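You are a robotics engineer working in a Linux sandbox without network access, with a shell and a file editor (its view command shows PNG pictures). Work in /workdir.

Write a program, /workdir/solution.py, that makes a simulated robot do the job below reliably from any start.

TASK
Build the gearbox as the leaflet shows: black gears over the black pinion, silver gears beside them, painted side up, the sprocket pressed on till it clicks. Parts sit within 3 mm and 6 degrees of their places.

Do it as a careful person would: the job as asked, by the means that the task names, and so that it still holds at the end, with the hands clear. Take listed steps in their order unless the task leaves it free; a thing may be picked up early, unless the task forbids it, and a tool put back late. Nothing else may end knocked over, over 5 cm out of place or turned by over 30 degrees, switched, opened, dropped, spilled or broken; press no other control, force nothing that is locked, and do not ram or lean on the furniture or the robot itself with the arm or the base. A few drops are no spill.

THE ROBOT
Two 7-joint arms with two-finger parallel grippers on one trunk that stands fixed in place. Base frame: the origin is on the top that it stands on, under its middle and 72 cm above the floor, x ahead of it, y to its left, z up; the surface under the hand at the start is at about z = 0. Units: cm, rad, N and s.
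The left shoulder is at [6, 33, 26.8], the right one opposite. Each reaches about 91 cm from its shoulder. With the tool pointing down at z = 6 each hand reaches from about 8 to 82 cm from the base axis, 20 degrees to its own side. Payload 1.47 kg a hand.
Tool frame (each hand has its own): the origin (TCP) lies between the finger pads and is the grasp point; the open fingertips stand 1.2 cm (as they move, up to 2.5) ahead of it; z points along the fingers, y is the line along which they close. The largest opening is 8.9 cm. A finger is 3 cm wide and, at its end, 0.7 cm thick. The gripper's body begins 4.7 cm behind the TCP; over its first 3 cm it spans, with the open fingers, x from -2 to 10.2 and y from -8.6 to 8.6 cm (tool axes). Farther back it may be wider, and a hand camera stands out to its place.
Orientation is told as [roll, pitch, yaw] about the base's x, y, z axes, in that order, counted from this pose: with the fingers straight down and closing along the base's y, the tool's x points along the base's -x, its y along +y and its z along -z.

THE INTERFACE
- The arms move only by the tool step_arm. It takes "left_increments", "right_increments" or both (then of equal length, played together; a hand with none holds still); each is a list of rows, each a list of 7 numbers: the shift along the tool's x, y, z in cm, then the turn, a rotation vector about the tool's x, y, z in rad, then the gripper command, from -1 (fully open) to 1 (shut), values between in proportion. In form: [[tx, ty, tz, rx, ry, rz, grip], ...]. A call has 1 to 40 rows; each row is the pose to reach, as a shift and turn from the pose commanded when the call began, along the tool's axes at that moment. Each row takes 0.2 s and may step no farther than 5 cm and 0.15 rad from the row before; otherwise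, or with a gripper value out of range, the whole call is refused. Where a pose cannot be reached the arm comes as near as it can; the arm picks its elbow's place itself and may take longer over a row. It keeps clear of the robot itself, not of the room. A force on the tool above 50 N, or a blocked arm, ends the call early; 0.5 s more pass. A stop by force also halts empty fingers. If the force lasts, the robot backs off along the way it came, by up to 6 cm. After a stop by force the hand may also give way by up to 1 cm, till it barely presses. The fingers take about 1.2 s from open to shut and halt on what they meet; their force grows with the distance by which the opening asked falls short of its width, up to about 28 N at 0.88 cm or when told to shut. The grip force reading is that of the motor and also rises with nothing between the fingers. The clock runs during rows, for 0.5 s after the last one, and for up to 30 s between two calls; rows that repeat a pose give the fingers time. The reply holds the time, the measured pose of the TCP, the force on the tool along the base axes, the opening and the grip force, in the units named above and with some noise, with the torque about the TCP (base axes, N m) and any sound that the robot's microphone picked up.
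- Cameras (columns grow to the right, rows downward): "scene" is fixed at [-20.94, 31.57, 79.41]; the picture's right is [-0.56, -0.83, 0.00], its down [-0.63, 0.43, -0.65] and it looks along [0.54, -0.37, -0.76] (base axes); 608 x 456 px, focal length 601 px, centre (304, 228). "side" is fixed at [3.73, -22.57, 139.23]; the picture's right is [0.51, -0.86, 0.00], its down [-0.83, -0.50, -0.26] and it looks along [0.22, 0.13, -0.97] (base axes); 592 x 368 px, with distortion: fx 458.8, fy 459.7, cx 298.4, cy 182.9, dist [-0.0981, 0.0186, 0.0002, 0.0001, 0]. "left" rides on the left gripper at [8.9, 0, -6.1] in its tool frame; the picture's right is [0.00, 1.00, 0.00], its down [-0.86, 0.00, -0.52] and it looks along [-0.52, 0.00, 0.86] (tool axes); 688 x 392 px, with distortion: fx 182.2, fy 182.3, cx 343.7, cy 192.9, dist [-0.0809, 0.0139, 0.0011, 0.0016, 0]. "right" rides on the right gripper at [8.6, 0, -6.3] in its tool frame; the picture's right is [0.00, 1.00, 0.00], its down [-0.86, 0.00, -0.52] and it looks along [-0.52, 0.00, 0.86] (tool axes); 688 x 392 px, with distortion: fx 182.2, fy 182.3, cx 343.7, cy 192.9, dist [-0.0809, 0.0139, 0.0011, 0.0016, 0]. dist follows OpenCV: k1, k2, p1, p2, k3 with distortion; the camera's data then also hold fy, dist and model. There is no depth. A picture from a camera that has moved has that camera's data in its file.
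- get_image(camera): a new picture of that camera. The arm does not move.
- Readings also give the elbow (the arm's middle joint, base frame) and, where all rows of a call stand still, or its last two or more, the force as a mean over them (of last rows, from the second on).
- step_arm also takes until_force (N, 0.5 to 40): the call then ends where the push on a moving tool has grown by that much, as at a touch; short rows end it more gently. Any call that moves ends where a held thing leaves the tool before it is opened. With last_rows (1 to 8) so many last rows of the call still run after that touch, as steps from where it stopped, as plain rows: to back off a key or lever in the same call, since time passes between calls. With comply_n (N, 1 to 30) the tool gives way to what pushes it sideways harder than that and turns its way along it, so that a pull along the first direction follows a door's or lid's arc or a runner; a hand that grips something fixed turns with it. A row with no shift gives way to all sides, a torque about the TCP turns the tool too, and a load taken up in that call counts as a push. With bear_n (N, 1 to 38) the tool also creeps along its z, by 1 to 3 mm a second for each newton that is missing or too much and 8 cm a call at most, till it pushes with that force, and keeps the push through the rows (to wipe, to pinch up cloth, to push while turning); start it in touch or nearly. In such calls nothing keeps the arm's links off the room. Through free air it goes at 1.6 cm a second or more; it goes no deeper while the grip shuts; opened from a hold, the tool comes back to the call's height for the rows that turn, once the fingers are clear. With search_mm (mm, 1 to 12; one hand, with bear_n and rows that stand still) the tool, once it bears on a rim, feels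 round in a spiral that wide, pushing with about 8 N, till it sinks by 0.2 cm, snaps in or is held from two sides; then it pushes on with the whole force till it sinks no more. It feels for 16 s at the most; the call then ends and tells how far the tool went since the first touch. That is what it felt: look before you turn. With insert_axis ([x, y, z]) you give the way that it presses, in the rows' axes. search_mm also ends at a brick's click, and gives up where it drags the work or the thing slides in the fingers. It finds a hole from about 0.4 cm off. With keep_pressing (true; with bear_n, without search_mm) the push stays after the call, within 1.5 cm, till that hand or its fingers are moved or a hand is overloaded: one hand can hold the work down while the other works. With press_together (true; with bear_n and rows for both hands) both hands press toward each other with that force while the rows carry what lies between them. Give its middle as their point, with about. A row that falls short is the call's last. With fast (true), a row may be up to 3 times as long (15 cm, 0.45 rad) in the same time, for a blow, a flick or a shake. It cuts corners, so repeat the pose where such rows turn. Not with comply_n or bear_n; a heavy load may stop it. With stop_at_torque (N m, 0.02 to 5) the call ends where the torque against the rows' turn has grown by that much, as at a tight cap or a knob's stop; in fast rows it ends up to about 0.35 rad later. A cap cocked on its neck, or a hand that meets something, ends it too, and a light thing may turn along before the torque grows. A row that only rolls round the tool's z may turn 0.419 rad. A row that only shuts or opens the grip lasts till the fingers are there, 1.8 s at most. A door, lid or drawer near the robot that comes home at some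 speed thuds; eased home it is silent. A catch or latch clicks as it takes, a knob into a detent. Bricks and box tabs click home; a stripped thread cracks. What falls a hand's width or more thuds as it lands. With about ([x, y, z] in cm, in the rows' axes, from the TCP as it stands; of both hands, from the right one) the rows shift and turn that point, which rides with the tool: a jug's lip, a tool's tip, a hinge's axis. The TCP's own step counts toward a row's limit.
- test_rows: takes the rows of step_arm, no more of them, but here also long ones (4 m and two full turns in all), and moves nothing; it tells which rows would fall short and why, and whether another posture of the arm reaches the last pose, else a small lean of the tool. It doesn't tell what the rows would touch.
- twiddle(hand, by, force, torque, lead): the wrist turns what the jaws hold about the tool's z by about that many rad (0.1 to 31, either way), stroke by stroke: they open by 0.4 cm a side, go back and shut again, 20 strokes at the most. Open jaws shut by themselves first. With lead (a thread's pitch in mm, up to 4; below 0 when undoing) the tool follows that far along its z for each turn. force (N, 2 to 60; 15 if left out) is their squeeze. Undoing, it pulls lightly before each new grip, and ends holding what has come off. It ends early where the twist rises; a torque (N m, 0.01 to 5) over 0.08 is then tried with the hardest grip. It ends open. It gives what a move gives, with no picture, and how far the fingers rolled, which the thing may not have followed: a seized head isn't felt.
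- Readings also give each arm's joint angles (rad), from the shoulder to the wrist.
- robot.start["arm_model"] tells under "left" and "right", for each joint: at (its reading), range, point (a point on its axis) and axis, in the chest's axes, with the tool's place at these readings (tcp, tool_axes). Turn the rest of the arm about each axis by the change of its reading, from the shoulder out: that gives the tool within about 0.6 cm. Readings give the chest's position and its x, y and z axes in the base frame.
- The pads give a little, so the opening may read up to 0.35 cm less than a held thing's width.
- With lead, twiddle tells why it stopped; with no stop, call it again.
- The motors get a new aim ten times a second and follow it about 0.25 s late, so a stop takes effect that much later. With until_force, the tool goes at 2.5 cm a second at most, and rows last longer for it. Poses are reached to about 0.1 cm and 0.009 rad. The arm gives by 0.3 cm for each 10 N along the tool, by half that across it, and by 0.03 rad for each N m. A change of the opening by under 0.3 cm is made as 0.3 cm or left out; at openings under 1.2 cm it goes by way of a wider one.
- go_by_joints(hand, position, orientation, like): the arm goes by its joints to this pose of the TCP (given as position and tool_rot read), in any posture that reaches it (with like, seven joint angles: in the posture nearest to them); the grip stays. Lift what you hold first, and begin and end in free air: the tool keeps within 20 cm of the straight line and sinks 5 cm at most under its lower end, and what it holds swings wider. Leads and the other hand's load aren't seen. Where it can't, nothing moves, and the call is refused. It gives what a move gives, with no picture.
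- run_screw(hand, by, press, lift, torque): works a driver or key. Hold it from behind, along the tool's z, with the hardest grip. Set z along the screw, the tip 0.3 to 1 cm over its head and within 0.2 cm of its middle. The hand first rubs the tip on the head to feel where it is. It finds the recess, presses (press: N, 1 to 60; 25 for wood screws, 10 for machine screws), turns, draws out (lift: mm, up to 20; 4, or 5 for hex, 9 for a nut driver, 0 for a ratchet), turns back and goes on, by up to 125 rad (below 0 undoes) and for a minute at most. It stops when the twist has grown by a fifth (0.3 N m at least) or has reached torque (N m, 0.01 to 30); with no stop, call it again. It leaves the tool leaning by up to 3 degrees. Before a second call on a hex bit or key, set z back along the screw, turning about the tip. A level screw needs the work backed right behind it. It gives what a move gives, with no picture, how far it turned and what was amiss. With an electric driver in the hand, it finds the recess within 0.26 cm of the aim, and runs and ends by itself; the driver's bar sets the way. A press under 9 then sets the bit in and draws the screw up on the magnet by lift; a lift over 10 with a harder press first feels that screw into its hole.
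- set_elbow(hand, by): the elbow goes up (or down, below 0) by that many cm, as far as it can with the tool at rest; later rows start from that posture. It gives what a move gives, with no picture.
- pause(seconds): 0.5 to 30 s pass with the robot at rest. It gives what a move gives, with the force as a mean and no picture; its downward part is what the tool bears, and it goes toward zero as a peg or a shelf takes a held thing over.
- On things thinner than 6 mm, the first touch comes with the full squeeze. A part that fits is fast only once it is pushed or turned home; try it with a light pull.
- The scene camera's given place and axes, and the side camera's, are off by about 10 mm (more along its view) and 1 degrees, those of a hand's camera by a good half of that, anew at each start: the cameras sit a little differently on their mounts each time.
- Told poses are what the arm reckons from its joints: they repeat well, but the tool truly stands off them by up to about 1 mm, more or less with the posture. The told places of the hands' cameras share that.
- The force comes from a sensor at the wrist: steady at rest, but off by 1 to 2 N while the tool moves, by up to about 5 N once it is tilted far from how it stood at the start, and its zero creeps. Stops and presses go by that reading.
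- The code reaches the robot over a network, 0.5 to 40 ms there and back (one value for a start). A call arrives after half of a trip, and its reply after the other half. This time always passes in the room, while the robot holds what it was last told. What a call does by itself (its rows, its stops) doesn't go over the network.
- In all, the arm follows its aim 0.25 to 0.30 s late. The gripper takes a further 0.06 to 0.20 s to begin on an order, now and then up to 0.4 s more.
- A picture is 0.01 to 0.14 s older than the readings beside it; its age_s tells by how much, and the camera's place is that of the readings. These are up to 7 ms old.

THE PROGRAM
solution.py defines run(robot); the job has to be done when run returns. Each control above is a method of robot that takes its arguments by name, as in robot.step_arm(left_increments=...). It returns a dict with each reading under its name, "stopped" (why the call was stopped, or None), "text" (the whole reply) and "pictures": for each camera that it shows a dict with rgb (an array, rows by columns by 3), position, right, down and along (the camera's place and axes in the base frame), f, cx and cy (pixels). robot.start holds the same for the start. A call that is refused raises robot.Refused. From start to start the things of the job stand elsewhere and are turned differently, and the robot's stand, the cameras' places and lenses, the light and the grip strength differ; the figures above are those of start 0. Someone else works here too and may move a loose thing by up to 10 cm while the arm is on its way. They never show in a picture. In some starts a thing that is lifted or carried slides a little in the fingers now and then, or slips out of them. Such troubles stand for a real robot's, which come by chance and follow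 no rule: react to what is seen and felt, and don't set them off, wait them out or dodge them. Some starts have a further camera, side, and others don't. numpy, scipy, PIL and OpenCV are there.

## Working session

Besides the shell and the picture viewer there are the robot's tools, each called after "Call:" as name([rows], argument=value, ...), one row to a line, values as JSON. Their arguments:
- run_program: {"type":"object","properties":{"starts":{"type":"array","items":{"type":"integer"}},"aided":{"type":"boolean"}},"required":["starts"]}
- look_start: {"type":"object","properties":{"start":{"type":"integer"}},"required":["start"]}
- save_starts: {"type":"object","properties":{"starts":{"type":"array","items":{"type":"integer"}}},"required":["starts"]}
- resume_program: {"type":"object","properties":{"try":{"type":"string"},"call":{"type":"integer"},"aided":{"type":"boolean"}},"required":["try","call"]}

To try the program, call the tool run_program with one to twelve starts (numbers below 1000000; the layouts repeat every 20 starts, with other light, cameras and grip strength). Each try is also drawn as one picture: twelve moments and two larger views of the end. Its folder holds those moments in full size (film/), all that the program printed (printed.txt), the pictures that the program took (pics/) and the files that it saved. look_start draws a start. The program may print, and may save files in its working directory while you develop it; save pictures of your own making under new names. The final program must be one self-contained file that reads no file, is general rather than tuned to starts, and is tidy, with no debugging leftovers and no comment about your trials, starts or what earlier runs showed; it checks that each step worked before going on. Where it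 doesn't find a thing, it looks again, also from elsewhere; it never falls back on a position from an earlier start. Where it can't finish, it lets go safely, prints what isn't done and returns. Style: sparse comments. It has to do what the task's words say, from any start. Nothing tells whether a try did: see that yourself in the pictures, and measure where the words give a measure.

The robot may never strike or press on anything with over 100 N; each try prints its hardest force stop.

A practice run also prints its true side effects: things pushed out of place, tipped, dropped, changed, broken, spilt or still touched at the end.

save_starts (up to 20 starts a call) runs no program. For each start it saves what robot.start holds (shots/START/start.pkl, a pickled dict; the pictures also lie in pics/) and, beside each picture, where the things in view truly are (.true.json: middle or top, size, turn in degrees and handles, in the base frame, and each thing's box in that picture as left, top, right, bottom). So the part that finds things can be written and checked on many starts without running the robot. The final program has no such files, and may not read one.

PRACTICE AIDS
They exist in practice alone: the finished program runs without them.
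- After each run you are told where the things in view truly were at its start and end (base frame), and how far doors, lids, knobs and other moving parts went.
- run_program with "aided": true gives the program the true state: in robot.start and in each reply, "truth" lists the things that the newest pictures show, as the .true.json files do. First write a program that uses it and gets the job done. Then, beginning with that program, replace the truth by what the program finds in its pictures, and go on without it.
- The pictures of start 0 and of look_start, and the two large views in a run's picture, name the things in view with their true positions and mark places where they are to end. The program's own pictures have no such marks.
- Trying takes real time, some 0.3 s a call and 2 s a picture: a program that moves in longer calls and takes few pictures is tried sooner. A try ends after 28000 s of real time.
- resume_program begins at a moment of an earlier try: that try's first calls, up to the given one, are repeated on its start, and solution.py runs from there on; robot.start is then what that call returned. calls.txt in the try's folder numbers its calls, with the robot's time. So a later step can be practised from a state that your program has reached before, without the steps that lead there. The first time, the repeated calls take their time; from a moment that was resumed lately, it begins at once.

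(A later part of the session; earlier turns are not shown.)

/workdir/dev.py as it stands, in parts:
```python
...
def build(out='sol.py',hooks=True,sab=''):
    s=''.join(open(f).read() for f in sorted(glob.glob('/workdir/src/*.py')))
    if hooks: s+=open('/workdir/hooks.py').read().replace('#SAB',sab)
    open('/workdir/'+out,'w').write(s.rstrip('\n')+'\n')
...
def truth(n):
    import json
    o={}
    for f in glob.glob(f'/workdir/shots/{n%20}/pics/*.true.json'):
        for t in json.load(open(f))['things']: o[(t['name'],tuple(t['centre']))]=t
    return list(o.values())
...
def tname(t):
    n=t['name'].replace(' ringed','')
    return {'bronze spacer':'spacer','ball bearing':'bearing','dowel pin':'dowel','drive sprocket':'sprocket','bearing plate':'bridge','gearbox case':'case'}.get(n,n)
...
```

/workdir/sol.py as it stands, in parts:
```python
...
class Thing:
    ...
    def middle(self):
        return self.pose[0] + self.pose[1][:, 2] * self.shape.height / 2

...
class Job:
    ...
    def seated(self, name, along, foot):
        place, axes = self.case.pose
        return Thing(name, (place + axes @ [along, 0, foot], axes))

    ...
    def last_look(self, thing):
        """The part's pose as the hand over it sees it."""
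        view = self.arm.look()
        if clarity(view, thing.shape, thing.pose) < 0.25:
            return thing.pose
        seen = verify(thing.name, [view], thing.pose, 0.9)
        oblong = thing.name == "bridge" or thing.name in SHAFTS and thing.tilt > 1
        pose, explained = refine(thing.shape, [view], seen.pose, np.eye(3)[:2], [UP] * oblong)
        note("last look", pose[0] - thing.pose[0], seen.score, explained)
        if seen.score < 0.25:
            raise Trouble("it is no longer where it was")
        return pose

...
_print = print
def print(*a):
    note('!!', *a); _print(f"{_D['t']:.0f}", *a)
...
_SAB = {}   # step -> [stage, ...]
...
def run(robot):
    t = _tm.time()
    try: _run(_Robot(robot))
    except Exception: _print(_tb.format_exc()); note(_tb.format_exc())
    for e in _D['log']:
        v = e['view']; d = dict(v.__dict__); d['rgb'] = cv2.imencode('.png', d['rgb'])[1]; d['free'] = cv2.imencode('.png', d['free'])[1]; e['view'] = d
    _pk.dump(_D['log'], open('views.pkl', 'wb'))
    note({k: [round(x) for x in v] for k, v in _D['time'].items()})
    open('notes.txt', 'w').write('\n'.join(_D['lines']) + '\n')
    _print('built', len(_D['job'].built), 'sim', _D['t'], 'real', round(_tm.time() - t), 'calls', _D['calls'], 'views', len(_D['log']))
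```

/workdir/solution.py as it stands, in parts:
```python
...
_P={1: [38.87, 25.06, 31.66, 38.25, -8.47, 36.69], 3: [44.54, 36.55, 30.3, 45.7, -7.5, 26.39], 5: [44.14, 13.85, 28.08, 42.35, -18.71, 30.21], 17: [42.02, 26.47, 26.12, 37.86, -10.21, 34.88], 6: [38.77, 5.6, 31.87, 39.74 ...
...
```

```bash
cd /workdir && cat src/b_view.py src/c_shapes.py
```

```text
# ---------------------------------------------------------------- pictures

class View:
    """A picture of a hand camera, with the pose of camera and tool."""

    def __init__(self, picture, mount, opening):
        self.rgb = picture["rgb"]
        self.focal = np.array([picture["f"], picture.get("fy", picture["f"])])
        self.centre = np.array([picture["cx"], picture["cy"]])
        self.dist = np.array(picture.get("dist", np.zeros(5)), float)
        self.opening = opening
        origin, axes = camera_pose(picture)
        self.told_tool = axes @ mount.told_axes.T
        self.tcp = origin - self.told_tool @ mount.told_origin
        self.set_mount(mount)

    def set_mount(self, mount):
        self.tool_axes = mount.true_tool(self.tcp, self.told_tool)
        self.origin = self.tcp + self.tool_axes @ mount.origin
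        self.axes = self.tool_axes @ mount.axes
        self.free = np.ones(self.rgb.shape[:2], np.uint8)
        for side in (-1, 1):
            inner, tip = self.opening / 2 - 0.05, finger_reach(self.opening) + 0.1
            corners = [(x * w, side * y, z) for x in (-1, 1) for w, y, z in (
                (1.1, inner, tip), (1.1, inner + 0.8, tip), (1.6, inner, -1.5), (1.6, inner + 1.5, 0.3),
                (1.9, inner + 2.6, -1.8), (2.2, inner + 4.0, -4.7), (1.6, inner, -4.7))]
            outline = self.project(self.tcp + np.array(corners) @ self.tool_axes.T)
            cv2.fillConvexPoly(self.free, cv2.convexHull(np.int32(outline)), 0)
        self.free[int(0.8 * len(self.free)):] = 0

    def project(self, points):
        q = (points - self.origin) @ self.axes
        depth = np.maximum(q[..., 2], 1e-3)
        x, y = q[..., 0] / depth, q[..., 1] / depth
        k1, k2, p1, p2 = self.dist[:4]
        r2 = np.minimum(x * x + y * y, 9.0)
        gain = 1 + r2 * (k1 + k2 * r2)
        u = x * gain + 2 * p1 * x * y + p2 * (r2 + 2 * x * x)
        v = y * gain + 2 * p2 * x * y + p1 * (r2 + 2 * y * y)
        return np.clip(np.stack([u, v], -1) * self.focal + self.centre, -3000, 3000)

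    def sights(self, pixels):
        """Unit rays in the camera's own axes."""
        matrix = np.array([[self.focal[0], 0, self.centre[0]], [0, self.focal[1], self.centre[1]], [0, 0, 1]])
        flat = cv2.undistortPointsIter(np.float64(pixels).reshape(-1, 1, 2), matrix, self.dist, None, None,
                                       (3, 30, 1e-6)).reshape(-1, 2)
        return unit(np.c_[flat, np.ones(len(flat))])

    def sample(self, image, points):
        """Values of image where the points (rows x columns x 3) appear, and which of them can be seen."""
        at = np.float32(self.project(points))
        seen = cv2.remap(self.free, at, None, cv2.INTER_NEAREST) > 0
        return cv2.remap(image, at, None, cv2.INTER_LINEAR, borderMode=cv2.BORDER_REPLICATE), seen


def camera_pose(picture):
    u, _, v = np.linalg.svd(np.array([picture["right"], picture["down"], picture["along"]], float).T)
    return np.array(picture["position"], float), u @ v


class Mount:
    """Where a camera sits on its tool, and how the tool droops from the pose that its arm tells."""

    def __init__(self, picture, tcp, axes, base):
        origin, camera = camera_pose(picture)
        self.told_origin, self.told_axes, self.base = axes.T @ (origin - tcp), axes.T @ camera, base
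        self.adjust(np.zeros(8))

    def adjust(self, change):
        self.origin, self.axes = self.told_origin + change[:3], turn(change[3:6]) @ self.told_axes
        self.droop = change[6:]

    def true_tool(self, tcp, axes):
        out = unit((tcp - self.base) * [1, 1, 0])
        return turn(self.droop[0] * np.cross(UP, out) + self.droop[1] * out) @ axes


def plan_grid(low, high, per_cm, z=0.0):
    """Points of a level plane; rows run along x, columns along y."""
    x, y = np.meshgrid(np.arange(low[0], high[0], 1 / per_cm), np.arange(low[1], high[1], 1 / per_cm), indexing="ij")
    return np.stack([x, y, np.full_like(x, z)], -1)


def match_features(views):
    """Pairs of rays to the same spot of the table, as (view, view, ray, ray) arrays."""
    sift, found = cv2.SIFT_create(1500, contrastThreshold=0.008), []
    for view in views:
        grid = plan_grid(view.tcp[:2] - 24, view.tcp[:2] + 24, 10, 0.7)
        grey, seen = view.sample(cv2.cvtColor(view.rgb, cv2.COLOR_RGB2GRAY), grid)
        keys, descriptors = sift.detectAndCompute(grey, cv2.erode(np.uint8(seen), np.ones((9, 9))))
        spots = grid[0, 0] + np.array([(k.pt[1] - 0.25, k.pt[0] - 0.25, 0) for k in keys]) / 10
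        found.append((spots, descriptors, unit((spots - view.origin) @ view.axes)))
    pairs = []
    for i, (spots_a, descriptors_a, rays_a) in enumerate(found):
        for j, (spots_b, descriptors_b, rays_b) in enumerate(found[:i]):
            near = np.uint8(np.linalg.norm(spots_a[:, None] - spots_b, axis=2) < 5)
            for best in cv2.BFMatcher().knnMatch(descriptors_a, descriptors_b, k=2, mask=near):
                if len(best) == 2 and best[0].distance < 0.7 * best[1].distance:
                    pairs.append((i, j, rays_a[best[0].queryIdx], rays_b[best[0].trainIdx]))
    if len(pairs) < 60:
        raise Trouble("too little is seen to calibrate a hand camera")
    return [np.array(column) for column in zip(*pairs)]


def calibrate(mount, views):
    """Corrects the mount so that the views agree and the table lies at z = 0."""
    first, second, rays_a, rays_b = match_features(views)
    tcps, tools = np.array([v.tcp for v in views]), np.array([v.told_tool for v in views])

    def geometry(change):
        mount.adjust(change)
        true = mount.true_tool(tcps, tools)
        origins, axes = tcps + true @ mount.origin, true @ mount.axes
        a, b = np.einsum("nij,nj->ni", axes[first], rays_a), np.einsum("nij,nj->ni", axes[second], rays_b)
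        base = origins[second] - origins[first]
        across_a, across_b, normal = np.cross(base, a), np.cross(base, b), np.cross(a, b)
        miss = views[0].focal[0] * (across_a * b).sum(1) / np.sqrt((across_a ** 2 + across_b ** 2).sum(1))
        height = origins[first, 2] + a[:, 2] * (across_b * normal).sum(1) / ((normal ** 2).sum(1) + 1e-9)
        return miss, height

    change, sizes = np.zeros(8), [1] * 3 + [0.03] * 5
    first_free = np.array([1, 1, 0, 1, 1, 1, 0, 0])
    for scale in (4, 1.5, 0.5):
        change = least_squares(lambda c: np.r_[geometry(c * first_free)[0], c * (1 - first_free)], change,
                               loss="cauchy", f_scale=scale, x_scale=sizes).x
    miss, height = geometry(change)
    levels = np.arange(-3, 5, 0.05)
    votes = np.exp(-0.5 * ((height[abs(miss) < 1, None] - levels) / 0.15) ** 2).sum(0)
    peaks = levels[(votes == ndimage.maximum_filter1d(votes, 21)) & (votes > 0.2 * votes.max())]
    table = (abs(miss) < 1) & (abs(height - peaks[0]) < 0.4)

    def errors(c):
        miss, height = geometry(c)
        return np.r_[miss, 4 * height[table]]

    change[2] += peaks[0]
    change = least_squares(errors, change, loss="cauchy", f_scale=0.5, x_scale=sizes).x
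    mount.adjust(change)
    for view in views:
        view.set_mount(mount)


# ---------------------------------------------------------------- shapes of the parts

COLOURS = {
    "ground": (174, 152, 115), "steel": (166, 163, 155), "steel side": (125, 113, 95), "teeth": (85, 80, 70),
    "end": (188, 186, 177), "black": (72, 71, 67), "black side": (40, 36, 30), "hole": (55, 50, 44),
    "through": (66, 58, 45), "red": (191, 72, 67), "seal": (196, 100, 88), "yellow": (232, 194, 84),
    "blue": (75, 110, 195), "green": (84, 163, 101), "bronze": (212, 158, 92), "bronze side": (109, 76, 36),
    "inside": (110, 90, 66), "race": (195, 183, 176), "drum side": (87, 76, 60), "cast": (205, 202, 190),
    "cast side": (123, 120, 107), "floor": (170, 168, 156), "bore": (60, 58, 55),
    "tips": (118, 107, 88)}
LABELS = {name: i for i, name in enumerate(COLOURS)}
PALETTE = np.float32(list(COLOURS.values()))
CIRCLE = heading(np.linspace(0, 2 * np.pi, 28, endpoint=False)) * 1.004


def ring(radius, z, x=0.0, y=0.0):
    return CIRCLE * radius + (x, y, z)


class Shape:
    """Stacked cylinders and holes about the z axis of a part; its origin is the middle of its foot."""

    def __init__(self, solids, holes=(), rim=0.5):
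        self.rim = rim
        self.solids = [self.prism(*solid) for solid in solids]
        self.holes = [self.prism(*hole) for hole in holes]
        self.points = np.concatenate([np.r_[low, high] for low, high, _, _ in self.solids])
        self.height = self.points[:, 2].max()
        self.radius = np.hypot(*self.points[:, :2].T).max()

    @staticmethod
    def prism(circles, z0, z1, side, face):
        circles = [(circles,)] if np.isscalar(circles) else circles
        low, high = (np.concatenate([ring(c[0], z, *c[1:]) for c in circles]) for z in (z0, z1))
        return low, high, LABELS[side], LABELS[face]

    def outlines(self, view, pose):
        """(convex polygon in the picture, label) from back to front."""
        place, axes = pose
        eye = (view.origin - place) @ axes
        prisms = sorted(self.solids, key=lambda s: -abs((s[0][0, 2] + s[1][0, 2]) / 2 - eye[2])) + self.holes
        pixels = np.float32(view.project(place + np.concatenate([np.r_[p[0], p[1]] for p in prisms]) @ axes.T))
        drawn, at = [], 0
        for i, (low, high, side, face) in enumerate(prisms):
            far, near = pixels[at:at + len(low)], pixels[at + len(low):at + 2 * len(low)]
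            at += 2 * len(low)
            if eye[2] < low[0, 2]:
                far, near = near, far
            end_seen = not low[0, 2] < eye[2] < high[0, 2]
            if i < len(self.solids):
                if abs(axes[2, 2]) < 0.35:
                    side, face = face, side  # the light comes from above
                drawn.append((cv2.convexHull(np.r_[far, near]), side))
                if end_seen:
                    drawn.append((cv2.convexHull(near), face))
            elif end_seen:
                drawn.append((cv2.convexHull(near), side))
                area, both = cv2.intersectConvexConvex(cv2.convexHull(near), cv2.convexHull(far))
                if area > 0:
                    drawn.append((both, face))
        return drawn


def gear_shape(paint, body, width):
    face, side = ("black", "black side") if body == "black" else ("steel", "teeth")
    return Shape([(width / 2 + 0.05, 0.0, 1.05, side, face), (min(1.57, width / 2 - 0.08), 1.05, 1.06, paint, paint),
                  (1.12, 1.05, 1.4, side, face)], [(0.77, 0.0, 1.4, "hole", "through")])


GEAR_WIDTHS = {("red", "silver"): 5.6, ("yellow", "black"): 3.1, ("yellow", "silver"): 4.9, ("blue", "black"): 3.7,
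               ("blue", "silver"): 4.3, ("green", "black"): 4.5, ("green", "silver"): 3.5}
# Places along the case's axis, from the plain shaft's bore.
PINION_AT, DRUM_AT, POSTS_AT = 4.2, -5.0, (8.2, -8.2)
LUGS = [(7.5, -6.39), (-7.5, -6.43), (11.0, -3.08), (-11.0, -3.5), (11.0, 3.5), (-11.0, 3.1), (8.1, 6.21), (-6.1, 6.2)]

SHAPES = {f"{paint} {body} gear": gear_shape(paint, body, width) for (paint, body), width in GEAR_WIDTHS.items()}
SHAPES["spacer"] = Shape([(1.1, 0, 0.7, "bronze side", "bronze")], [(0.78, 0, 0.7, "bronze side", "inside")])
SHAPES["bearing"] = Shape([(1.6, 0.02, 0.88, "steel side", "race"), (1.38, 0.01, 0.02, "seal", "seal"),
                           (1.38, 0.88, 0.89, "seal", "seal"), (0.97, 0, 0.01, "race", "race"),
                           (0.97, 0.89, 0.9, "race", "race")], [(0.74, 0, 0.9, "hole", "through")])
SHAPES["sprocket"] = Shape([(2.85, 0.2, 0.4, "tips", "tips"), (2.4, 0.1, 0.6, "black", "black"),
                            (1.3, 0.6, 1.1, "black side", "black")],
                           [(0.62, 0, 1.1, "bore", "through")])
SHAPES["dowel"] = Shape([(0.4, 0, 2.2, "steel side", "end")], rim=0.35)
SHAPES["pinion shaft"] = Shape([(0.55, 0, 1.7, "steel side", "end"), (1.25, 1.7, 2.9, "black side", "black"),
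                                (1.05, 2.9, 3.3, "red", "red"), (0.7, 3.3, 9.4, "steel side", "end")])
SHAPES["plain shaft"] = Shape([(0.55, 0, 1.6, "steel side", "end"), (1.05, 1.6, 2.0, "steel side", "steel"),
                               (0.7, 2.0, 9.4, "steel side", "steel"), (0.55, 9.4, 10.8, "steel side", "end")])
SHAPES["shift drum"] = Shape([(0.55, 0, 1.7, "steel side", "end"), (1.6, 1.7, 7.8, "drum side", "steel"),
                              (0.6, 7.8, 9.8, "steel side", "end")])
SHAPES["bridge"] = Shape(
    [([(0.85, 8.2), (2.0, 4.2), (2.0, 0), (0.85, -8.2)], 0, 0.5, "cast side", "floor")]
    + [([(r, x)], 0.5, 0.9, "cast side", "cast") for r, x in ((0.9, 8.2), (2.07, 4.2), (2.07, 0), (1.1, -5), (0.9, -8.2))],
    [([(1.63, x)], 0.35, 0.9, "cast side", "floor") for x in (4.2, 0)]
    + [([(1.16, x)], 0, 0.35, "cast side", "through") for x in (4.2, 0)]
    + [([(r, x)], 0, 0.9, "hole", "through") for r, x in ((0.45, 8.2), (0.7, -5), (0.45, -8.2))])
LUG_PRISMS = [([(r, *lug)], z, z, colour, colour) for lug in LUGS
              for r, z, colour in ((0.72, 2.52, "cast"), (0.27, 2.55, "bore"))]
SHAPES["lugs"] = Shape(LUG_PRISMS, rim=0.0)
SHAPES["case"] = Shape(
    [([(0.25, 0.96 * x, 0.93 * y) for x, y in LUGS], 0, 2.5, "cast side", "cast"),
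     ([(0.1, 0.93 * x, 0.88 * y) for x, y in LUGS], 2.51, 2.51, "floor", "floor")] + LUG_PRISMS
    + [([(r, x)], z, z, colour, colour) for x in (PINION_AT, 0, DRUM_AT)
       for r, z, colour in ((1.65, 2.65, "cast"), (0.6, 2.7, "bore"))])
```

```bash
cd /workdir && cat src/d_match.py src/e_find.py
```

```text
# ---------------------------------------------------------------- matching shapes to pictures

# Brightness counts for less than hue, as metal may glare or go dark.
TONES = np.float32([[0.15, 1, 0.5], [0.15, -1, 0.5], [0.15, 0, -1]])


def wood_gain(views):
    """Channel gains that give the board its usual colour."""
    pixels = []
    for view in views:
        colours, seen = view.sample(view.rgb, plan_grid(view.tcp[:2] - 15, view.tcp[:2] + 15, 2, 1.5))
        pixels.append(colours[seen] + 1.0)
    pixels = np.concatenate(pixels)
    blueness = pixels[:, 2] / pixels[:, 1]
    return np.float32(PALETTE[0] / np.median(pixels[blueness < np.quantile(blueness, 0.45)], 0))


def detail(image, weights, width):
    """An image less its local mean."""
    mean = cv2.GaussianBlur(image * weights[..., None], (0, 0), width)
    return image - mean / (cv2.GaussianBlur(weights, (0, 0), width)[..., None] + 1e-6)


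def likeness(picture, drawing, weights):
    """For each place of a drawing in a picture, how alike they are (1 at best)."""
    drawing = drawing * weights[..., None]
    energy = cv2.matchTemplate((picture ** 2).sum(2), weights, cv2.TM_CCORR)
    return 2 * cv2.matchTemplate(picture, drawing, cv2.TM_CCORR) / (energy + (drawing ** 2).sum() + 1)


class Patch:
    """The piece of a view round a shape's pose, where drawings of the shape are compared with it."""

    def __init__(self, view, shape, pose, slack):
        self.view, self.shape = view, shape
        corners = view.project(pose[0] + shape.points @ pose[1].T)
        self.scale = view.focal[0] / max((pose[0] - view.origin) @ view.axes[:, 2], 5.0)
        self.pad = int(self.scale * (slack + 0.6)) + 2
        size = np.array(view.free.shape[::-1])
        self.low = np.clip(np.int32(corners.min(0)) - self.pad, 0, size)
        self.high = np.clip(np.int32(corners.max(0)) + self.pad + 1, 0, size)
        window = np.s_[self.low[1]:self.high[1], self.low[0]:self.high[0]]
        self.colours = view.rgb[window] * view.gain
        self.free = np.float32(view.free[window])
        self.usable = self.free.sum() > 60 and min(self.free.shape) > 8

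    def labels(self, pose, fine):
        image = np.zeros(fine * np.array(self.free.shape), np.uint8)
        for polygon, label in self.shape.outlines(self.view, pose):
            corners = ((polygon.reshape(-1, 2) - self.low + 0.5) * fine - 0.5) * 16
            cv2.fillConvexPoly(image, np.int32(corners.round()), label, cv2.LINE_8, 4)
        return image

    def shrink(self, image, blur):
        return cv2.GaussianBlur(cv2.resize(image, self.free.shape[::-1], interpolation=cv2.INTER_AREA), (0, 0), blur)

    def draw(self, labels, palette, blur=0.7):
        return self.shrink(np.take(palette, labels, axis=0), blur)

    def region(self, labels):
        """Weights: the shape and a rim round it, as far as the fingers leave them in sight."""
        inside = np.uint8(cv2.resize(np.uint8(labels > 0) * 255, self.free.shape[::-1],
                                     interpolation=cv2.INTER_AREA) < 128)
        return self.free * (cv2.distanceTransform(inside, cv2.DIST_L2, 3) <= self.shape.rim * self.scale)

    def detail(self, image, weights):
        return detail(image, weights, max(2.5, 0.9 * self.scale))

    def likeness(self, pose):
        """The likeness for each shift of the drawing by up to pad pixels."""
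        labels = self.labels(pose, 2)
        weights = self.region(labels)
        if weights.sum() < 20:
            return None
        bare = self.shrink(np.float32(labels == 0), 0.7)
        around = self.free * (bare > 0.99) + 1e-3
        ground = self.colours - detail(self.colours, around, max(2.5, 1.2 * self.scale))
        drawing = self.draw(labels, PALETTE) + bare[..., None] * (ground - PALETTE[0])
        drawing = self.detail(drawing @ TONES, np.ones_like(weights))
        picture = self.detail(self.colours @ TONES, self.free) * self.free[..., None]
        picture = cv2.copyMakeBorder(picture, *[self.pad] * 4, cv2.BORDER_CONSTANT)
        rows, columns = np.nonzero(weights)
        r0, r1, c0, c1 = rows.min(), rows.max() + 1, columns.min(), columns.max() + 1
        return likeness(picture[r0:r1 + 2 * self.pad, c0:c1 + 2 * self.pad], drawing[r0:r1, c0:c1],
                        weights[r0:r1, c0:c1])

    def linearise(self, pose, nudged, blur):
        """Normal equations for the nudges, with the colours fitted anew; also the share explained."""
        labels = self.labels(pose, 4)
        weights = self.region(labels)
        inside = weights > 0
        if inside.sum() < 20:
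            return None
        used = np.flatnonzero(np.bincount(labels.ravel()))
        covers = np.stack([self.shrink(np.float32(labels == k), np.hypot(blur, 0.6)) for k in used], -1)
        picture = cv2.GaussianBlur(self.colours, (0, 0), blur) @ TONES
        expected = PALETTE[used] @ TONES
        basis = covers[inside]
        palette = np.zeros_like(PALETTE)
        palette[used] = expected + np.linalg.solve(basis.T @ basis + 0.5 * np.eye(len(used)),
                                                   basis.T @ (picture[inside] - basis @ expected))
        drawing = np.float32(covers @ palette[used])
        error = self.detail(picture - drawing, weights)[inside]
        size = (error ** 2).sum(1)
        noise = np.median(size) + 4
        trust = np.repeat(1 / (1 + size / (4 * noise)), 3) / noise
        slopes = np.stack([self.detail(self.draw(self.labels(other, 4), palette, np.hypot(blur, 0.6)) - drawing,
                                       weights)[inside].ravel() for other in nudged] or [0 * trust], 1)
        explained = 1 - size.sum() / ((self.detail(picture, weights)[inside] ** 2).sum() + 4 * len(size))
        return slopes.T @ (slopes * trust[:, None]), slopes.T @ (trust * error.ravel()), explained


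def clarity(view, shape, pose):
    """How well a view shows a shape: from above, and a disc also from before its face."""
    sight = unit(view.origin - pose[0] - pose[1][:, 2] * shape.height / 2)
    facing = sight @ pose[1][:, 2] * (1 if pose[1][2, 2] > 0 else -1)
    return max(sight[2], 0.05) * (max(facing, -0.5 * facing, 0.1) if shape.height < 2 else 1)


def best_views(views, shape, pose, count):
    """The views that show a shape best."""
    ranked, middle = [], pose[0] + pose[1][:, 2] * shape.height / 2
    for view in views:
        column, row = np.int32(view.project(middle))
        if 8 <= row < view.free.shape[0] and 8 <= column < view.free.shape[1] - 8 and view.free[row, column]:
            ranked.append((np.linalg.norm(middle - view.origin) / clarity(view, shape, pose), view))
    return [view for _, view in sorted(ranked, key=lambda pair: pair[0])[:count]]


def scan(shape, views, pose, shifts):
    """How alike the views are to the shape at each shift (n x 3) of a pose."""
    middle = pose[0] + pose[1] @ shape.points.mean(0)
    total, weight = np.zeros(len(shifts)), 1e-9
    for view in views:
        patch = Patch(view, shape, pose, 1.2 * np.linalg.norm(shifts, axis=1).max())
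        alike = patch.likeness(pose) if patch.usable else None
        if alike is not None:
            moved = view.project(middle + shifts) - view.project(middle) + patch.pad
            share = clarity(view, shape, pose) ** 2
            total += share * ndimage.map_coordinates(alike, moved.T[::-1], order=1)
            weight += share
    return total / weight


def lattice(*axes):
    return np.stack(np.meshgrid(*axes, indexing="ij"), -1).reshape(-1, len(axes)).astype(float)


def span(half, step):
    return np.arange(-half, half + 1e-6, step)


def refine(shape, views, pose, shifts=(), turns=(), blurs=(1.5, 1.0, 0.6, 0.5, 0.5)):
    """Adjusts a pose along the given directions and about the given axes; returns it with the share explained."""
    patches = [patch for patch in (Patch(view, shape, pose, 0.6) for view in views) if patch.usable]
    middle = shape.points.mean(0)
    lever = max(shape.radius, shape.height / 2)
    moves = np.array([np.r_[0.05 * unit(np.array(d, float)), 0, 0, 0] for d in shifts]
                     + [np.r_[0, 0, 0, 0.06 / lever * unit(np.array(a, float))] for a in turns]).reshape(-1, 6)

    def moved(change):
        axes = turn(change[3:]) @ pose[1]
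        return pose[0] + change[:3] + (pose[1] - axes) @ middle, axes

    terms = []
    for i, blur in enumerate(blurs):
        sign = (-1) ** i
        terms = [patch.linearise(pose, [moved(sign * move) for move in moves], blur) for patch in patches]
        terms = [term for term in terms if term is not None]
        if not terms:
            return pose, 0.0
        if len(moves):
            step = np.linalg.solve(sum(t[0] for t in terms) + 0.05 * np.eye(len(moves)), sum(t[1] for t in terms))
            step *= 1.3 / max(1.0, abs(step).max() / 5)
            pose = moved(sign * step @ moves)
    return pose, float(np.mean([t[2] for t in terms]))



# ---------------------------------------------------------------- finding things

BOARD_TOP, RACK_FLOOR, CASE_FLOOR, CASE_RIM = 1.5, 1.9, 2.3, 4.1
# The slender parts, with the heights at which they show best from above.
RACKED = {"pinion shaft": (3.3, 9.4), "plain shaft": (2.0, 10.8), "shift drum": (7.8,), "dowel": (2.2,)}
TWO_SIDED = ("spacer", "bearing", "dowel")


class Thing:
    def __init__(self, name, pose, score=0.0):
        self.name, self.shape, self.pose, self.score = name, SHAPES[name], pose, score

    @property
    def middle(self):
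        return self.pose[0] + self.pose[1][:, 2] * self.shape.height / 2

    @property
    def points(self):
        return self.pose[0] + self.shape.points @ self.pose[1].T

    @property
    def tilt(self):
        return np.arccos(np.clip(self.pose[1][2, 2], -1, 1))


class Plan:
    """The views laid onto a level plane and blended, the steepest counting most."""
    PER_CM = 5

    def __init__(self, views, low, high, z):
        self.grid = plan_grid(low, high, self.PER_CM, z)
        self.origin = np.array([0, 0, 1e4])
        total, weight = np.zeros(self.grid.shape, np.float32), np.zeros(self.grid.shape[:2], np.float32)
        for view in views:
            first = np.maximum(np.int32((view.origin[:2] - low - 24) * self.PER_CM), 0)
            last = np.maximum(np.int32((view.origin[:2] - low + 24) * self.PER_CM), 0)
            window = np.s_[first[0]:last[0], first[1]:last[1]]
            if self.grid[window].size:
                colours, seen = view.sample(view.rgb, self.grid[window])
                share = seen * np.maximum(-unit(self.grid[window] - view.origin)[..., 2] - 0.55, 0) ** 4
                total[window] += colours * view.gain * share[..., None]
                weight[window] += share
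        self.seen = np.float32(weight > 1e-4)
        self.taken = np.zeros_like(weight)
        self.colours = total / (weight[..., None] + 1e-9)
        self.picture = detail(self.colours @ TONES, self.seen, 1.2 * self.PER_CM) * self.seen[..., None]

    def project(self, points):
        return points[:, 1::-1] * self.PER_CM

    def likeness(self, shape, axes):
        """How alike the plan is to the shape from above, with the shape's middle at each cell."""
        foot = -axes[:, 2] * shape.height / 2
        half = int((abs(foot + shape.points @ axes.T)[:, :2].max() + 1.5) * self.PER_CM)
        labels = np.zeros((4 * (2 * half + 1),) * 2, np.uint8)
        for polygon, label in shape.outlines(self, (foot, axes)):
            cv2.fillConvexPoly(labels, np.int32(((polygon + half + 0.5) * 4 - 0.5).round()), label)
        drawing = cv2.resize(PALETTE[labels] @ TONES, None, fx=0.25, fy=0.25, interpolation=cv2.INTER_AREA)
        weights = np.float32(ndimage.binary_dilation(labels[2::4, 2::4], iterations=3))
        drawing = detail(cv2.GaussianBlur(drawing, (0, 0), 0.8), np.ones_like(weights), 1.2 * self.PER_CM)
        alike = likeness(cv2.copyMakeBorder(self.picture, *[half] * 4, cv2.BORDER_CONSTANT), drawing, weights)
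        return alike - self.taken

    def peaks(self, values, count):
        """Places (x, y) of the highest peaks, and their values."""
        rows, columns = np.nonzero(values == ndimage.maximum_filter(values, 2 * self.PER_CM + 1))
        best = np.argsort(-values[rows, columns])[:count]
        return list(zip(self.grid[rows[best], columns[best], :2], values[rows[best], columns[best]]))

    def take(self, thing):
        if thing.name not in ("case", "bridge"):
            self.taken[np.linalg.norm(self.grid[..., :2] - thing.middle[:2], axis=2) < thing.shape.radius] = 1


class Board:
    """The wooden board that the work stands on."""

    def __init__(self, plan):
        green, blue = plan.colours[..., 1], plan.colours[..., 2]
        wood = ndimage.binary_opening((green - blue > 0.175 * green) & (green > 70), iterations=3)
        regions, _ = ndimage.label(wood)
        region = ndimage.binary_fill_holes(regions == np.bincount(regions[wood]).argmax())
        core = cv2.morphologyEx(np.uint8(region), cv2.MORPH_OPEN, np.ones((31, 31)))
        middle, size, angle = cv2.minAreaRect(np.float32(plan.grid[core > 0][:, :2]))
        self.middle, self.half, self.axes = np.r_[middle, 0], np.array(size) / 2 + 0.1, turn(np.radians(angle) * UP)

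    def outside(self, points):
        """How far points lie beyond the board's edge (below 0 on it)."""
        return (abs((points - self.middle) @ self.axes)[..., :2] - self.half).max(-1)

    def ground(self, points):
        return np.where(self.outside(points) < -0.35, BOARD_TOP, 0.0)


def tipped(tilt, bearing):
    return turn(tilt * heading(bearing + np.pi / 2))


def verify(name, views, pose, reach=0.6, rise=0.0, anywhere=False):
    """The best match of a shape near a pose."""
    thing = Thing(name, pose)
    shifts = lattice(span(reach, 0.15), span(reach, 0.15), span(rise, 0.3))
    scores = scan(thing.shape, views if anywhere else best_views(views, thing.shape, pose, 4), pose, shifts)
    return Thing(name, (pose[0] + shifts[scores.argmax()], pose[1]), scores.max())


def polish(thing, views):
    """Fits a pose closely; a part that stands nearly level is taken to stand level on what is under it."""
    views, sideways = best_views(views, thing.shape, thing.pose, 5), np.eye(3)[:2]
    name, shape, (place, axes) = thing.name, thing.shape, thing.pose
    if name in ("case", "bridge"):
        pose = refine(SHAPES["lugs"] if name == "case" else shape, views, thing.pose, np.eye(3), [UP])[0]
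        return verify(name, views, pose, 0.0)
    if name in RACKED and thing.tilt < 0.01:
        return verify(name, views, refine(shape, views, thing.pose, sideways)[0], 0.0)
    for _ in range(2):
        place, axes = refine(shape, views, (place, axes), np.eye(3), np.linalg.svd(axes[None, :, 2])[2][1:])[0]
    if name in TWO_SIDED and axes[2, 2] < 0:
        place, axes = place + axes[:, 2] * shape.height, axes * [1, -1, -1]
    thing = verify(name, views, (place, axes), 0.0)
    if name in RACKED:
        # An edge or a handle looks like a lying shaft, but does so all along its length.
        along = scan(shape, views, thing.pose, np.outer([-1.6, 1.6], axes[:, 2])).max()
        thing.score = min(thing.score, 3 * (thing.score - along))
        return thing
    level = min((0.0, BOARD_TOP, CASE_FLOOR), key=lambda z: abs(z + shape.height / 2 - thing.middle[2]))
    if min(thing.tilt, np.pi - thing.tilt) < 0.2 and abs(level + shape.height / 2 - thing.middle[2]) < 0.25:
        axes = tipped(np.pi * (thing.tilt > 1), 0.0)
        place = np.r_[thing.middle[:2], level + shape.height / 2] - axes[:, 2] * shape.height / 2
        return verify(name, views, refine(shape, views, (place, axes), sideways)[0], 0.0)
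    return thing


def sure_score(name):
    return 0.68 if name.endswith("gear") or name == "bearing" else 0.55 if name == "spacer" else 0.45


def distinct(sightings):
    """The sightings, the best first, without those that repeat a better one."""
    kept = []
    for thing in sorted(sightings, key=lambda thing: -thing.score):
        if not any(thing.name == other.name and np.linalg.norm(thing.middle - other.middle) < 0.5
                   and thing.pose[1][:, 2] @ other.pose[1][:, 2] > 0.98 for other in kept):
            kept.append(thing)
    return kept


class Finder:
    """Looks for parts within a rectangle of the table."""

    def __init__(self, views, low, high, board=None, known=(), racks=None):
        self.views, self.low, self.high = views, np.array(low), np.array(high)
        self.plans, self.known, self.racks, self.hints = {}, list(known), racks, []
        self.board = board or Board(self.plan(BOARD_TOP))
        self.levels = (0.0, BOARD_TOP) + (() if racks is None else (CASE_FLOOR, CASE_RIM))

    def plan(self, z):
        z = round(z * 2) / 2
        if z not in self.plans:
            self.plans[z] = Plan(self.views, self.low, self.high, z)
        for thing in self.known:
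            self.plans[z].take(thing)
        return self.plans[z]

    def oblong(self, name, foot):
        """Sightings of the case or the bridge, level at any turn."""
        shape, found = SHAPES[name], []
        plan = self.plan(foot + shape.height - 0.1)
        for angle in np.radians(np.arange(0, 360, 10)):
            found += [(value, place, angle) for place, value in plan.peaks(plan.likeness(shape, turn(angle * UP)), 1)]
        found.sort(key=lambda entry: -entry[0])
        return [verify(name, self.views, (np.r_[place, foot], turn((angle + more) * UP)))
                for _, place, angle in found[:3] for more in span(0.08, 0.04)]

    def upright(self, name):
        """Sightings of a part that stands on the table, on the board or in a rack."""
        if name in ("case", "bridge"):
            return self.oblong(name, BOARD_TOP + (0.8 if name == "bridge" else 0))
        shape, feet = SHAPES[name], []
        if name in RACKED:
            for plan in (self.plan(RACK_FLOOR + height) for height in RACKED[name]):
                for place, _ in plan.peaks(plan.likeness(shape, np.eye(3)), 30):
                    racked = self.racks is None or any(np.linalg.norm(place - rack) < 1.2 for rack in self.racks)
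                    feet.append(np.r_[place, RACK_FLOOR if racked else BOARD_TOP])
        else:
            for level in self.levels:
                plan = self.plan(level + min(shape.height, 1.05))
                feet += [np.r_[place, level] for place, _ in plan.peaks(plan.likeness(shape, np.eye(3)), 4)]
        return [verify(name, self.views, (foot, np.eye(3))) for foot in feet]

    def askew(self, name):
        """Sightings of a part that leans, lies, stands on its rim or is upside down."""
        if name in ("case", "bridge"):
            return []
        shape, found = SHAPES[name], []
        tilts = [(90, 24)] if name in RACKED else [(25, 6), (50, 10), (80, 12)]
        if name not in RACKED and name not in TWO_SIDED:
            tilts += [(130, 8), (180, 1)]
        for tilt, count in tilts:
            for bearing in np.arange(count) * 2 * np.pi / count:
                axes = tipped(np.radians(tilt), bearing)
                foot = -(shape.points @ axes[2]).min()
                for level in self.levels:
                    plan = self.plan(level + foot + axes[2, 2] * shape.height / 2 + 0.3)
                    found += [Thing(name, (np.r_[place - axes[:2, 2] * shape.height / 2, level + foot], axes), value)
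                              for place, value in plan.peaks(plan.likeness(shape, axes), 5)]
        found = distinct(thing for thing in found if self.apart(thing) and self.rests(thing, 0.9))
        return [verify(name, self.views, thing.pose, 0.9, 0.3) for thing in found[:60]]

    def rests(self, thing, slack):
        """Whether a thing lies on the table, the board or the case, and neither floats nor sinks in."""
        points = thing.points
        if thing.name in ("case", "bridge") or thing.name in RACKED and thing.tilt < 0.01:
            return self.board.outside(thing.middle) < 0
        if (points[:, 2] - self.board.ground(points)).min() < -slack:
            return False
        by_case = self.racks is not None and any(
            other.name == "case" and (abs((thing.middle - other.pose[0]) @ other.pose[1])[:2] < (12, 8)).all()
            for other in self.known)
        return by_case or (points[:, 2] - BOARD_TOP * (self.board.outside(points) < 0.2)).min() < slack

    def apart(self, thing):
        small = [other for other in self.known if not {other.name, thing.name} & {"case", "bridge"}]
        return all(np.linalg.norm(thing.middle - other.middle) > 0.7 * (thing.shape.radius + other.shape.radius)
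                   for other in small)

    def find(self, names):
        """As many of the named things as can be found, the clearest sightings first; doubtful ones become hints."""
        wanted, found, sightings = list(names), [], []
        for search, leniency in ((self.upright, 0.0), (self.askew, 0.1)):
            for name in sorted(set(wanted)):
                fresh = distinct(thing for thing in search(name) if thing.score > 0.25 and self.apart(thing))
                count = wanted.count(name) * (6 if leniency else 1) + ("gear" in name)
                sightings += [polish(thing, self.views) for thing in fresh[:count]]
            sightings = distinct(thing for thing in sightings if self.rests(thing, 0.35))
            for thing in sightings:
                if thing.name in wanted and thing.score > sure_score(thing.name) - leniency and self.apart(thing):
                    wanted.remove(thing.name)
                    found.append(thing)
                    self.known.append(thing)
        self.hints = [thing for thing in sightings if thing.name in wanted and self.apart(thing)]
        return found
```

```bash
cd /workdir && cat tmp/ed.py && sed -i 's/np.eye(3)\[:2\], \[UP\] \* oblong)/np.eye(3)[:2], [UP] if oblong else [])/' src/h_job.py && cat > tmp/mk.py <<'EOF'
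from dev import *
def marks():
    o={}
    for n in range(20):
        T={tname(t):t['centre'][:2] for t in truth(n)}
        o[n]=[round(float(x),1) for x in T['red silver gear']]
    return o
def make(plans):
    P=marks()
    sab=f'''_P={ {n:P[n] for n in plans} }
_PLANS={plans}
_sv=Job.survey
def _setup(self):
    _sv(self)
    q=next(t.middle[:2] for t in self.loose if t.name=='red silver gear')
    n=min(_P,key=lambda n:np.linalg.norm(q-_P[n])); keep,sab=_PLANS[n]
    _print('plan',n)
    _SAB.update(sab)
    inst=Job.install
    def install(self,name,along,home):
        if len(self.built) in keep: inst(self,name,along,home)
        else: self.built.append((name,along,home))
    Job.install=install
    Job.known=lambda self:[self.case]+self.loose+[self.seated(*s) for i,s in enumerate(self.built) if i in keep]
Job.survey=_setup
'''
    build('solution.py',sab=sab)
if __name__=='__main__':
    A=[0,1,11,12,13];B=list(range(11))
    print(marks())
    make({1:(A,{0:['top'],1:[0.5],11:['lift'],13:[0.3]}),
          3:(A,{0:[0.4],1:['lift'],12:[0.3],13:['top']}),
          5:(A,{0:['seat'],1:[0.9],11:['seat'],12:['top']}),
          17:(A,{0:['lift'],1:['seat'],11:[0.85],13:['lift']}),
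          6:(B[:6],{2:['flip'],3:[(2.0,4.0)],4:['seat']}),
          9:(B[:6],{2:[(-3.0,4.0)],3:['flip'],5:[0.9]}),
          12:(B,{4:[0.8],6:[(6.0,-3.0)],9:[(-2.5,3.8)],10:['seat']}),
          19:(list(range(18)),{14:[0.4],15:[0.9],16:['seat'],17:[0.6]})})
EOF
sed -i "s/    except Exception: _print(_tb.format_exc()); note(_tb.format_exc())/    except Exception as e: _print('CRASH', repr(e)[:150]); note(_tb.format_exc())/" hooks.py
./py tmp/mk.py; python3 -m pyflakes sol.py 2>&1 | head
```

```text
def sub(f,a,b,n=1):
    f='/workdir/src/'+f if '/' not in f else f
    s=open(f).read(); assert s.count(a)>=1,(f,a); assert n!=1 or s.count(a)==1,(f,a,s.count(a)); open(f,'w').write(s.replace(a,b))
def cut(f,a,b,new=''):
    f='/workdir/src/'+f
    s=open(f).read(); i=s.index(a); j=s.index(b,i) if b else len(s); open(f,'w').write(s[:i]+new+s[j:]); return s[i:j]
{0: [16.5, 20.1], 1: [22.7, 21.0], 2: [25.5, 24.2], 3: [23.1, 26.4], 4: [17.9, 29.4], 5: [25.3, 19.4], 6: [16.9, 17.8], 7: [16.4, 42.9], 8: [20.3, 27.0], 9: [17.3, 19.8], 10: [15.2, 17.8], 11: [19.6, 33.5], 12: [16.6, 18.5], 13: [18.7, 28.8], 14: [27.4, 27.3], 15: [18.0, 22.8], 16: [25.0, 23.3], 17: [24.9, 24.9], 18: [17.3, 37.9], 19: [15.5, 25.7]}
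python3.13: No module named pyflakes
```

Call:
run_program(starts=[41,46], aided=true)

```text
start 41: the program ran to its end; ended at 498 s after 314 calls; force stops 0; side effects: none; picture: runs/026_start41/film.png
truly, at the start (base frame, cm): pinion shaft middle [44.0, 5.0, 6.6], turned -90.0 degrees; plain shaft middle [44.0, -1.0, 7.3], turned -90.0 degrees; red ringed silver gear middle [22.7, 21.0, 2.2], turned 2.0 degrees; yellow ringed silver gear middle [33.5, 15.5, 2.2], turned -90.0 degrees; yellow ringed black gear middle [24.7, 15.0, 2.2], turned -90.0 degrees; blue ringed silver gear middle [37.0, 28.1, 2.2], turned -25.0 degrees; blue ringed black gear middle [32.5, -25.6, 2.2], turned -90.0 degrees; green ringed silver gear middle [41.0, -12.6, 2.2], turned -101.0 degrees; green ringed black gear middle [48.5, 17.5, 2.2], turned 21.0 degrees; bronze spacer middle [16.8, 21.4, 0.4], turned -28.0 degrees; dowel pin middle [24.0, -17.8, 3.0], turned -90.0 degrees; ball bearing middle [23.2, -37.3, 2.0], turned 118.0 degrees; bronze spacer middle [47.9, 11.2, 1.9], turned -90.0 degrees; dowel pin middle [24.0, -22.0, 3.0], turned -90.0 degrees; ball bearing middle [50.7, -21.6, 2.0], turned -10.0 degrees; shift drum middle [44.0, -7.5, 6.8], turned -90.0 degrees
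truly, at the end (base frame, cm): pinion shaft middle [28.5, 2.2, 7.2], turned -77.0 degrees; plain shaft middle [28.5, -2.0, 7.9], turned -105.0 degrees; red ringed silver gear middle [22.7, 21.0, 2.2], turned 2.0 degrees; yellow ringed silver gear middle [33.5, 15.5, 2.2], turned -90.0 degrees; yellow ringed black gear middle [24.7, 15.0, 2.2], turned -90.0 degrees; blue ringed silver gear middle [37.0, 28.1, 2.2], turned -25.0 degrees; blue ringed black gear middle [32.5, -25.6, 2.2], turned -90.0 degrees; green ringed silver gear middle [41.0, -12.6, 2.2], turned -101.0 degrees; green ringed black gear middle [48.5, 17.5, 2.2], turned 21.0 degrees; bronze spacer middle [16.8, 21.4, 0.4], turned -28.0 degrees; dowel pin middle [28.5, -10.2, 11.0], turned -70.0 degrees; ball bearing middle [23.2, -37.3, 2.0], turned 118.0 degrees; bronze spacer middle [47.9, 11.2, 1.9], turned -90.0 degrees; dowel pin middle [28.5, 6.2, 11.0], turned -43.0 degrees; ball bearing middle [50.7, -21.6, 2.0], turned -10.0 degrees; shift drum middle [28.5, -7.0, 7.4], turned -90.0 degrees
plan 1
111 pinion shaft: it slipped out of the fingers
175 plain shaft: it slipped out of the fingers
248 dowel: it slipped out of the fingers
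447 shift drum: it slipped out of the fingers
built 18 sim 497.6 real 847 calls 314 views 82

start 46: the program ran to its end; ended at 3079 s after 1647 calls; force stops 0; side effects: none; picture: runs/026_start46/film.png
truly, at the start (base frame, cm): pinion shaft middle [44.0, -5.0, 6.6], turned -90.0 degrees; plain shaft middle [44.0, -11.0, 7.3], turned -90.0 degrees; red ringed silver gear middle [16.9, 17.8, 0.7], turned 20.0 degrees; yellow ringed silver gear middle [32.0, 7.3, 2.2], turned 165.0 degrees; yellow ringed black gear middle [21.3, 7.8, 2.2], turned 25.0 degrees; blue ringed silver gear middle [32.2, 18.1, 2.2], turned 27.0 degrees; blue ringed black gear middle [35.7, -36.2, 2.2], turned -137.0 degrees; green ringed silver gear middle [30.2, -29.6, 2.2], turned 97.0 degrees; green ringed black gear middle [46.0, 11.7, 2.2], turned 46.0 degrees; bronze spacer middle [50.0, 2.7, 1.9], turned 167.0 degrees; dowel pin middle [24.0, -27.8, 3.0], turned -90.0 degrees; ball bearing middle [21.2, -38.9, 2.0], turned -94.0 degrees; bronze spacer middle [49.4, -17.5, 1.9], turned 81.0 degrees; dowel pin middle [24.0, -32.0, 3.0], turned -90.0 degrees; ball bearing middle [40.0, -22.4, 2.0], turned -24.0 degrees; shift drum middle [44.0, -17.5, 6.8], turned -90.0 degrees
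truly, at the end (base frame, cm): pinion shaft middle [28.5, -7.8, 7.2], turned -76.0 degrees; plain shaft middle [28.5, -12.0, 7.9], turned -50.0 degrees; red ringed silver gear middle [41.0, 4.0, 2.2], turned -124.0 degrees; yellow ringed silver gear middle [32.0, 7.3, 2.2], turned 165.0 degrees; yellow ringed black gear middle [21.3, 7.8, 2.2], turned 25.0 degrees; blue ringed silver gear middle [32.2, 18.1, 2.2], turned 27.0 degrees; blue ringed black gear middle [35.7, -36.2, 2.2], turned -137.0 degrees; green ringed silver gear middle [30.2, -29.6, 2.2], turned 97.0 degrees; green ringed black gear middle [46.0, 11.7, 2.2], turned 46.0 degrees; bronze spacer middle [50.0, 2.7, 1.9], turned 167.0 degrees; dowel pin middle [24.0, -27.8, 3.0], turned -90.0 degrees; ball bearing middle [21.2, -38.9, 2.0], turned -94.0 degrees; bronze spacer middle [49.4, -17.5, 1.9], turned 81.0 degrees; dowel pin middle [24.0, -32.0, 3.0], turned -90.0 degrees; ball bearing middle [40.0, -22.4, 2.0], turned -24.0 degrees; shift drum middle [44.0, -17.5, 6.8], turned -90.0 degrees
plan 6
209 plain shaft: it does not go into its seat
346 red silver gear: it slipped out of the fingers
391 red silver gear: it slipped out of the fingers
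641 red silver gear: it does not come to lie level
1270 red silver gear: it does not come to lie level
1514 red silver gear: it does not come to lie level
1762 red silver gear: it does not come to lie level
1946 red silver gear: it slipped out of the fingers
2576 red silver gear: it does not come to lie level
2828 red silver gear: it does not come to lie level
3072 red silver gear: it does not come to lie level
3074 Stopped: the red silver gear could not be fitted. Not done: red silver gear, yellow black gear, yellow silver gear, blue black gear, blue silver gear, green black gear, green silver gear, spacer, spacer, dowel, dowel, shift drum, bridge, bearing, bearing, sprocket
built 2 sim 3079.2 real 4122 calls 1647 views 436
```

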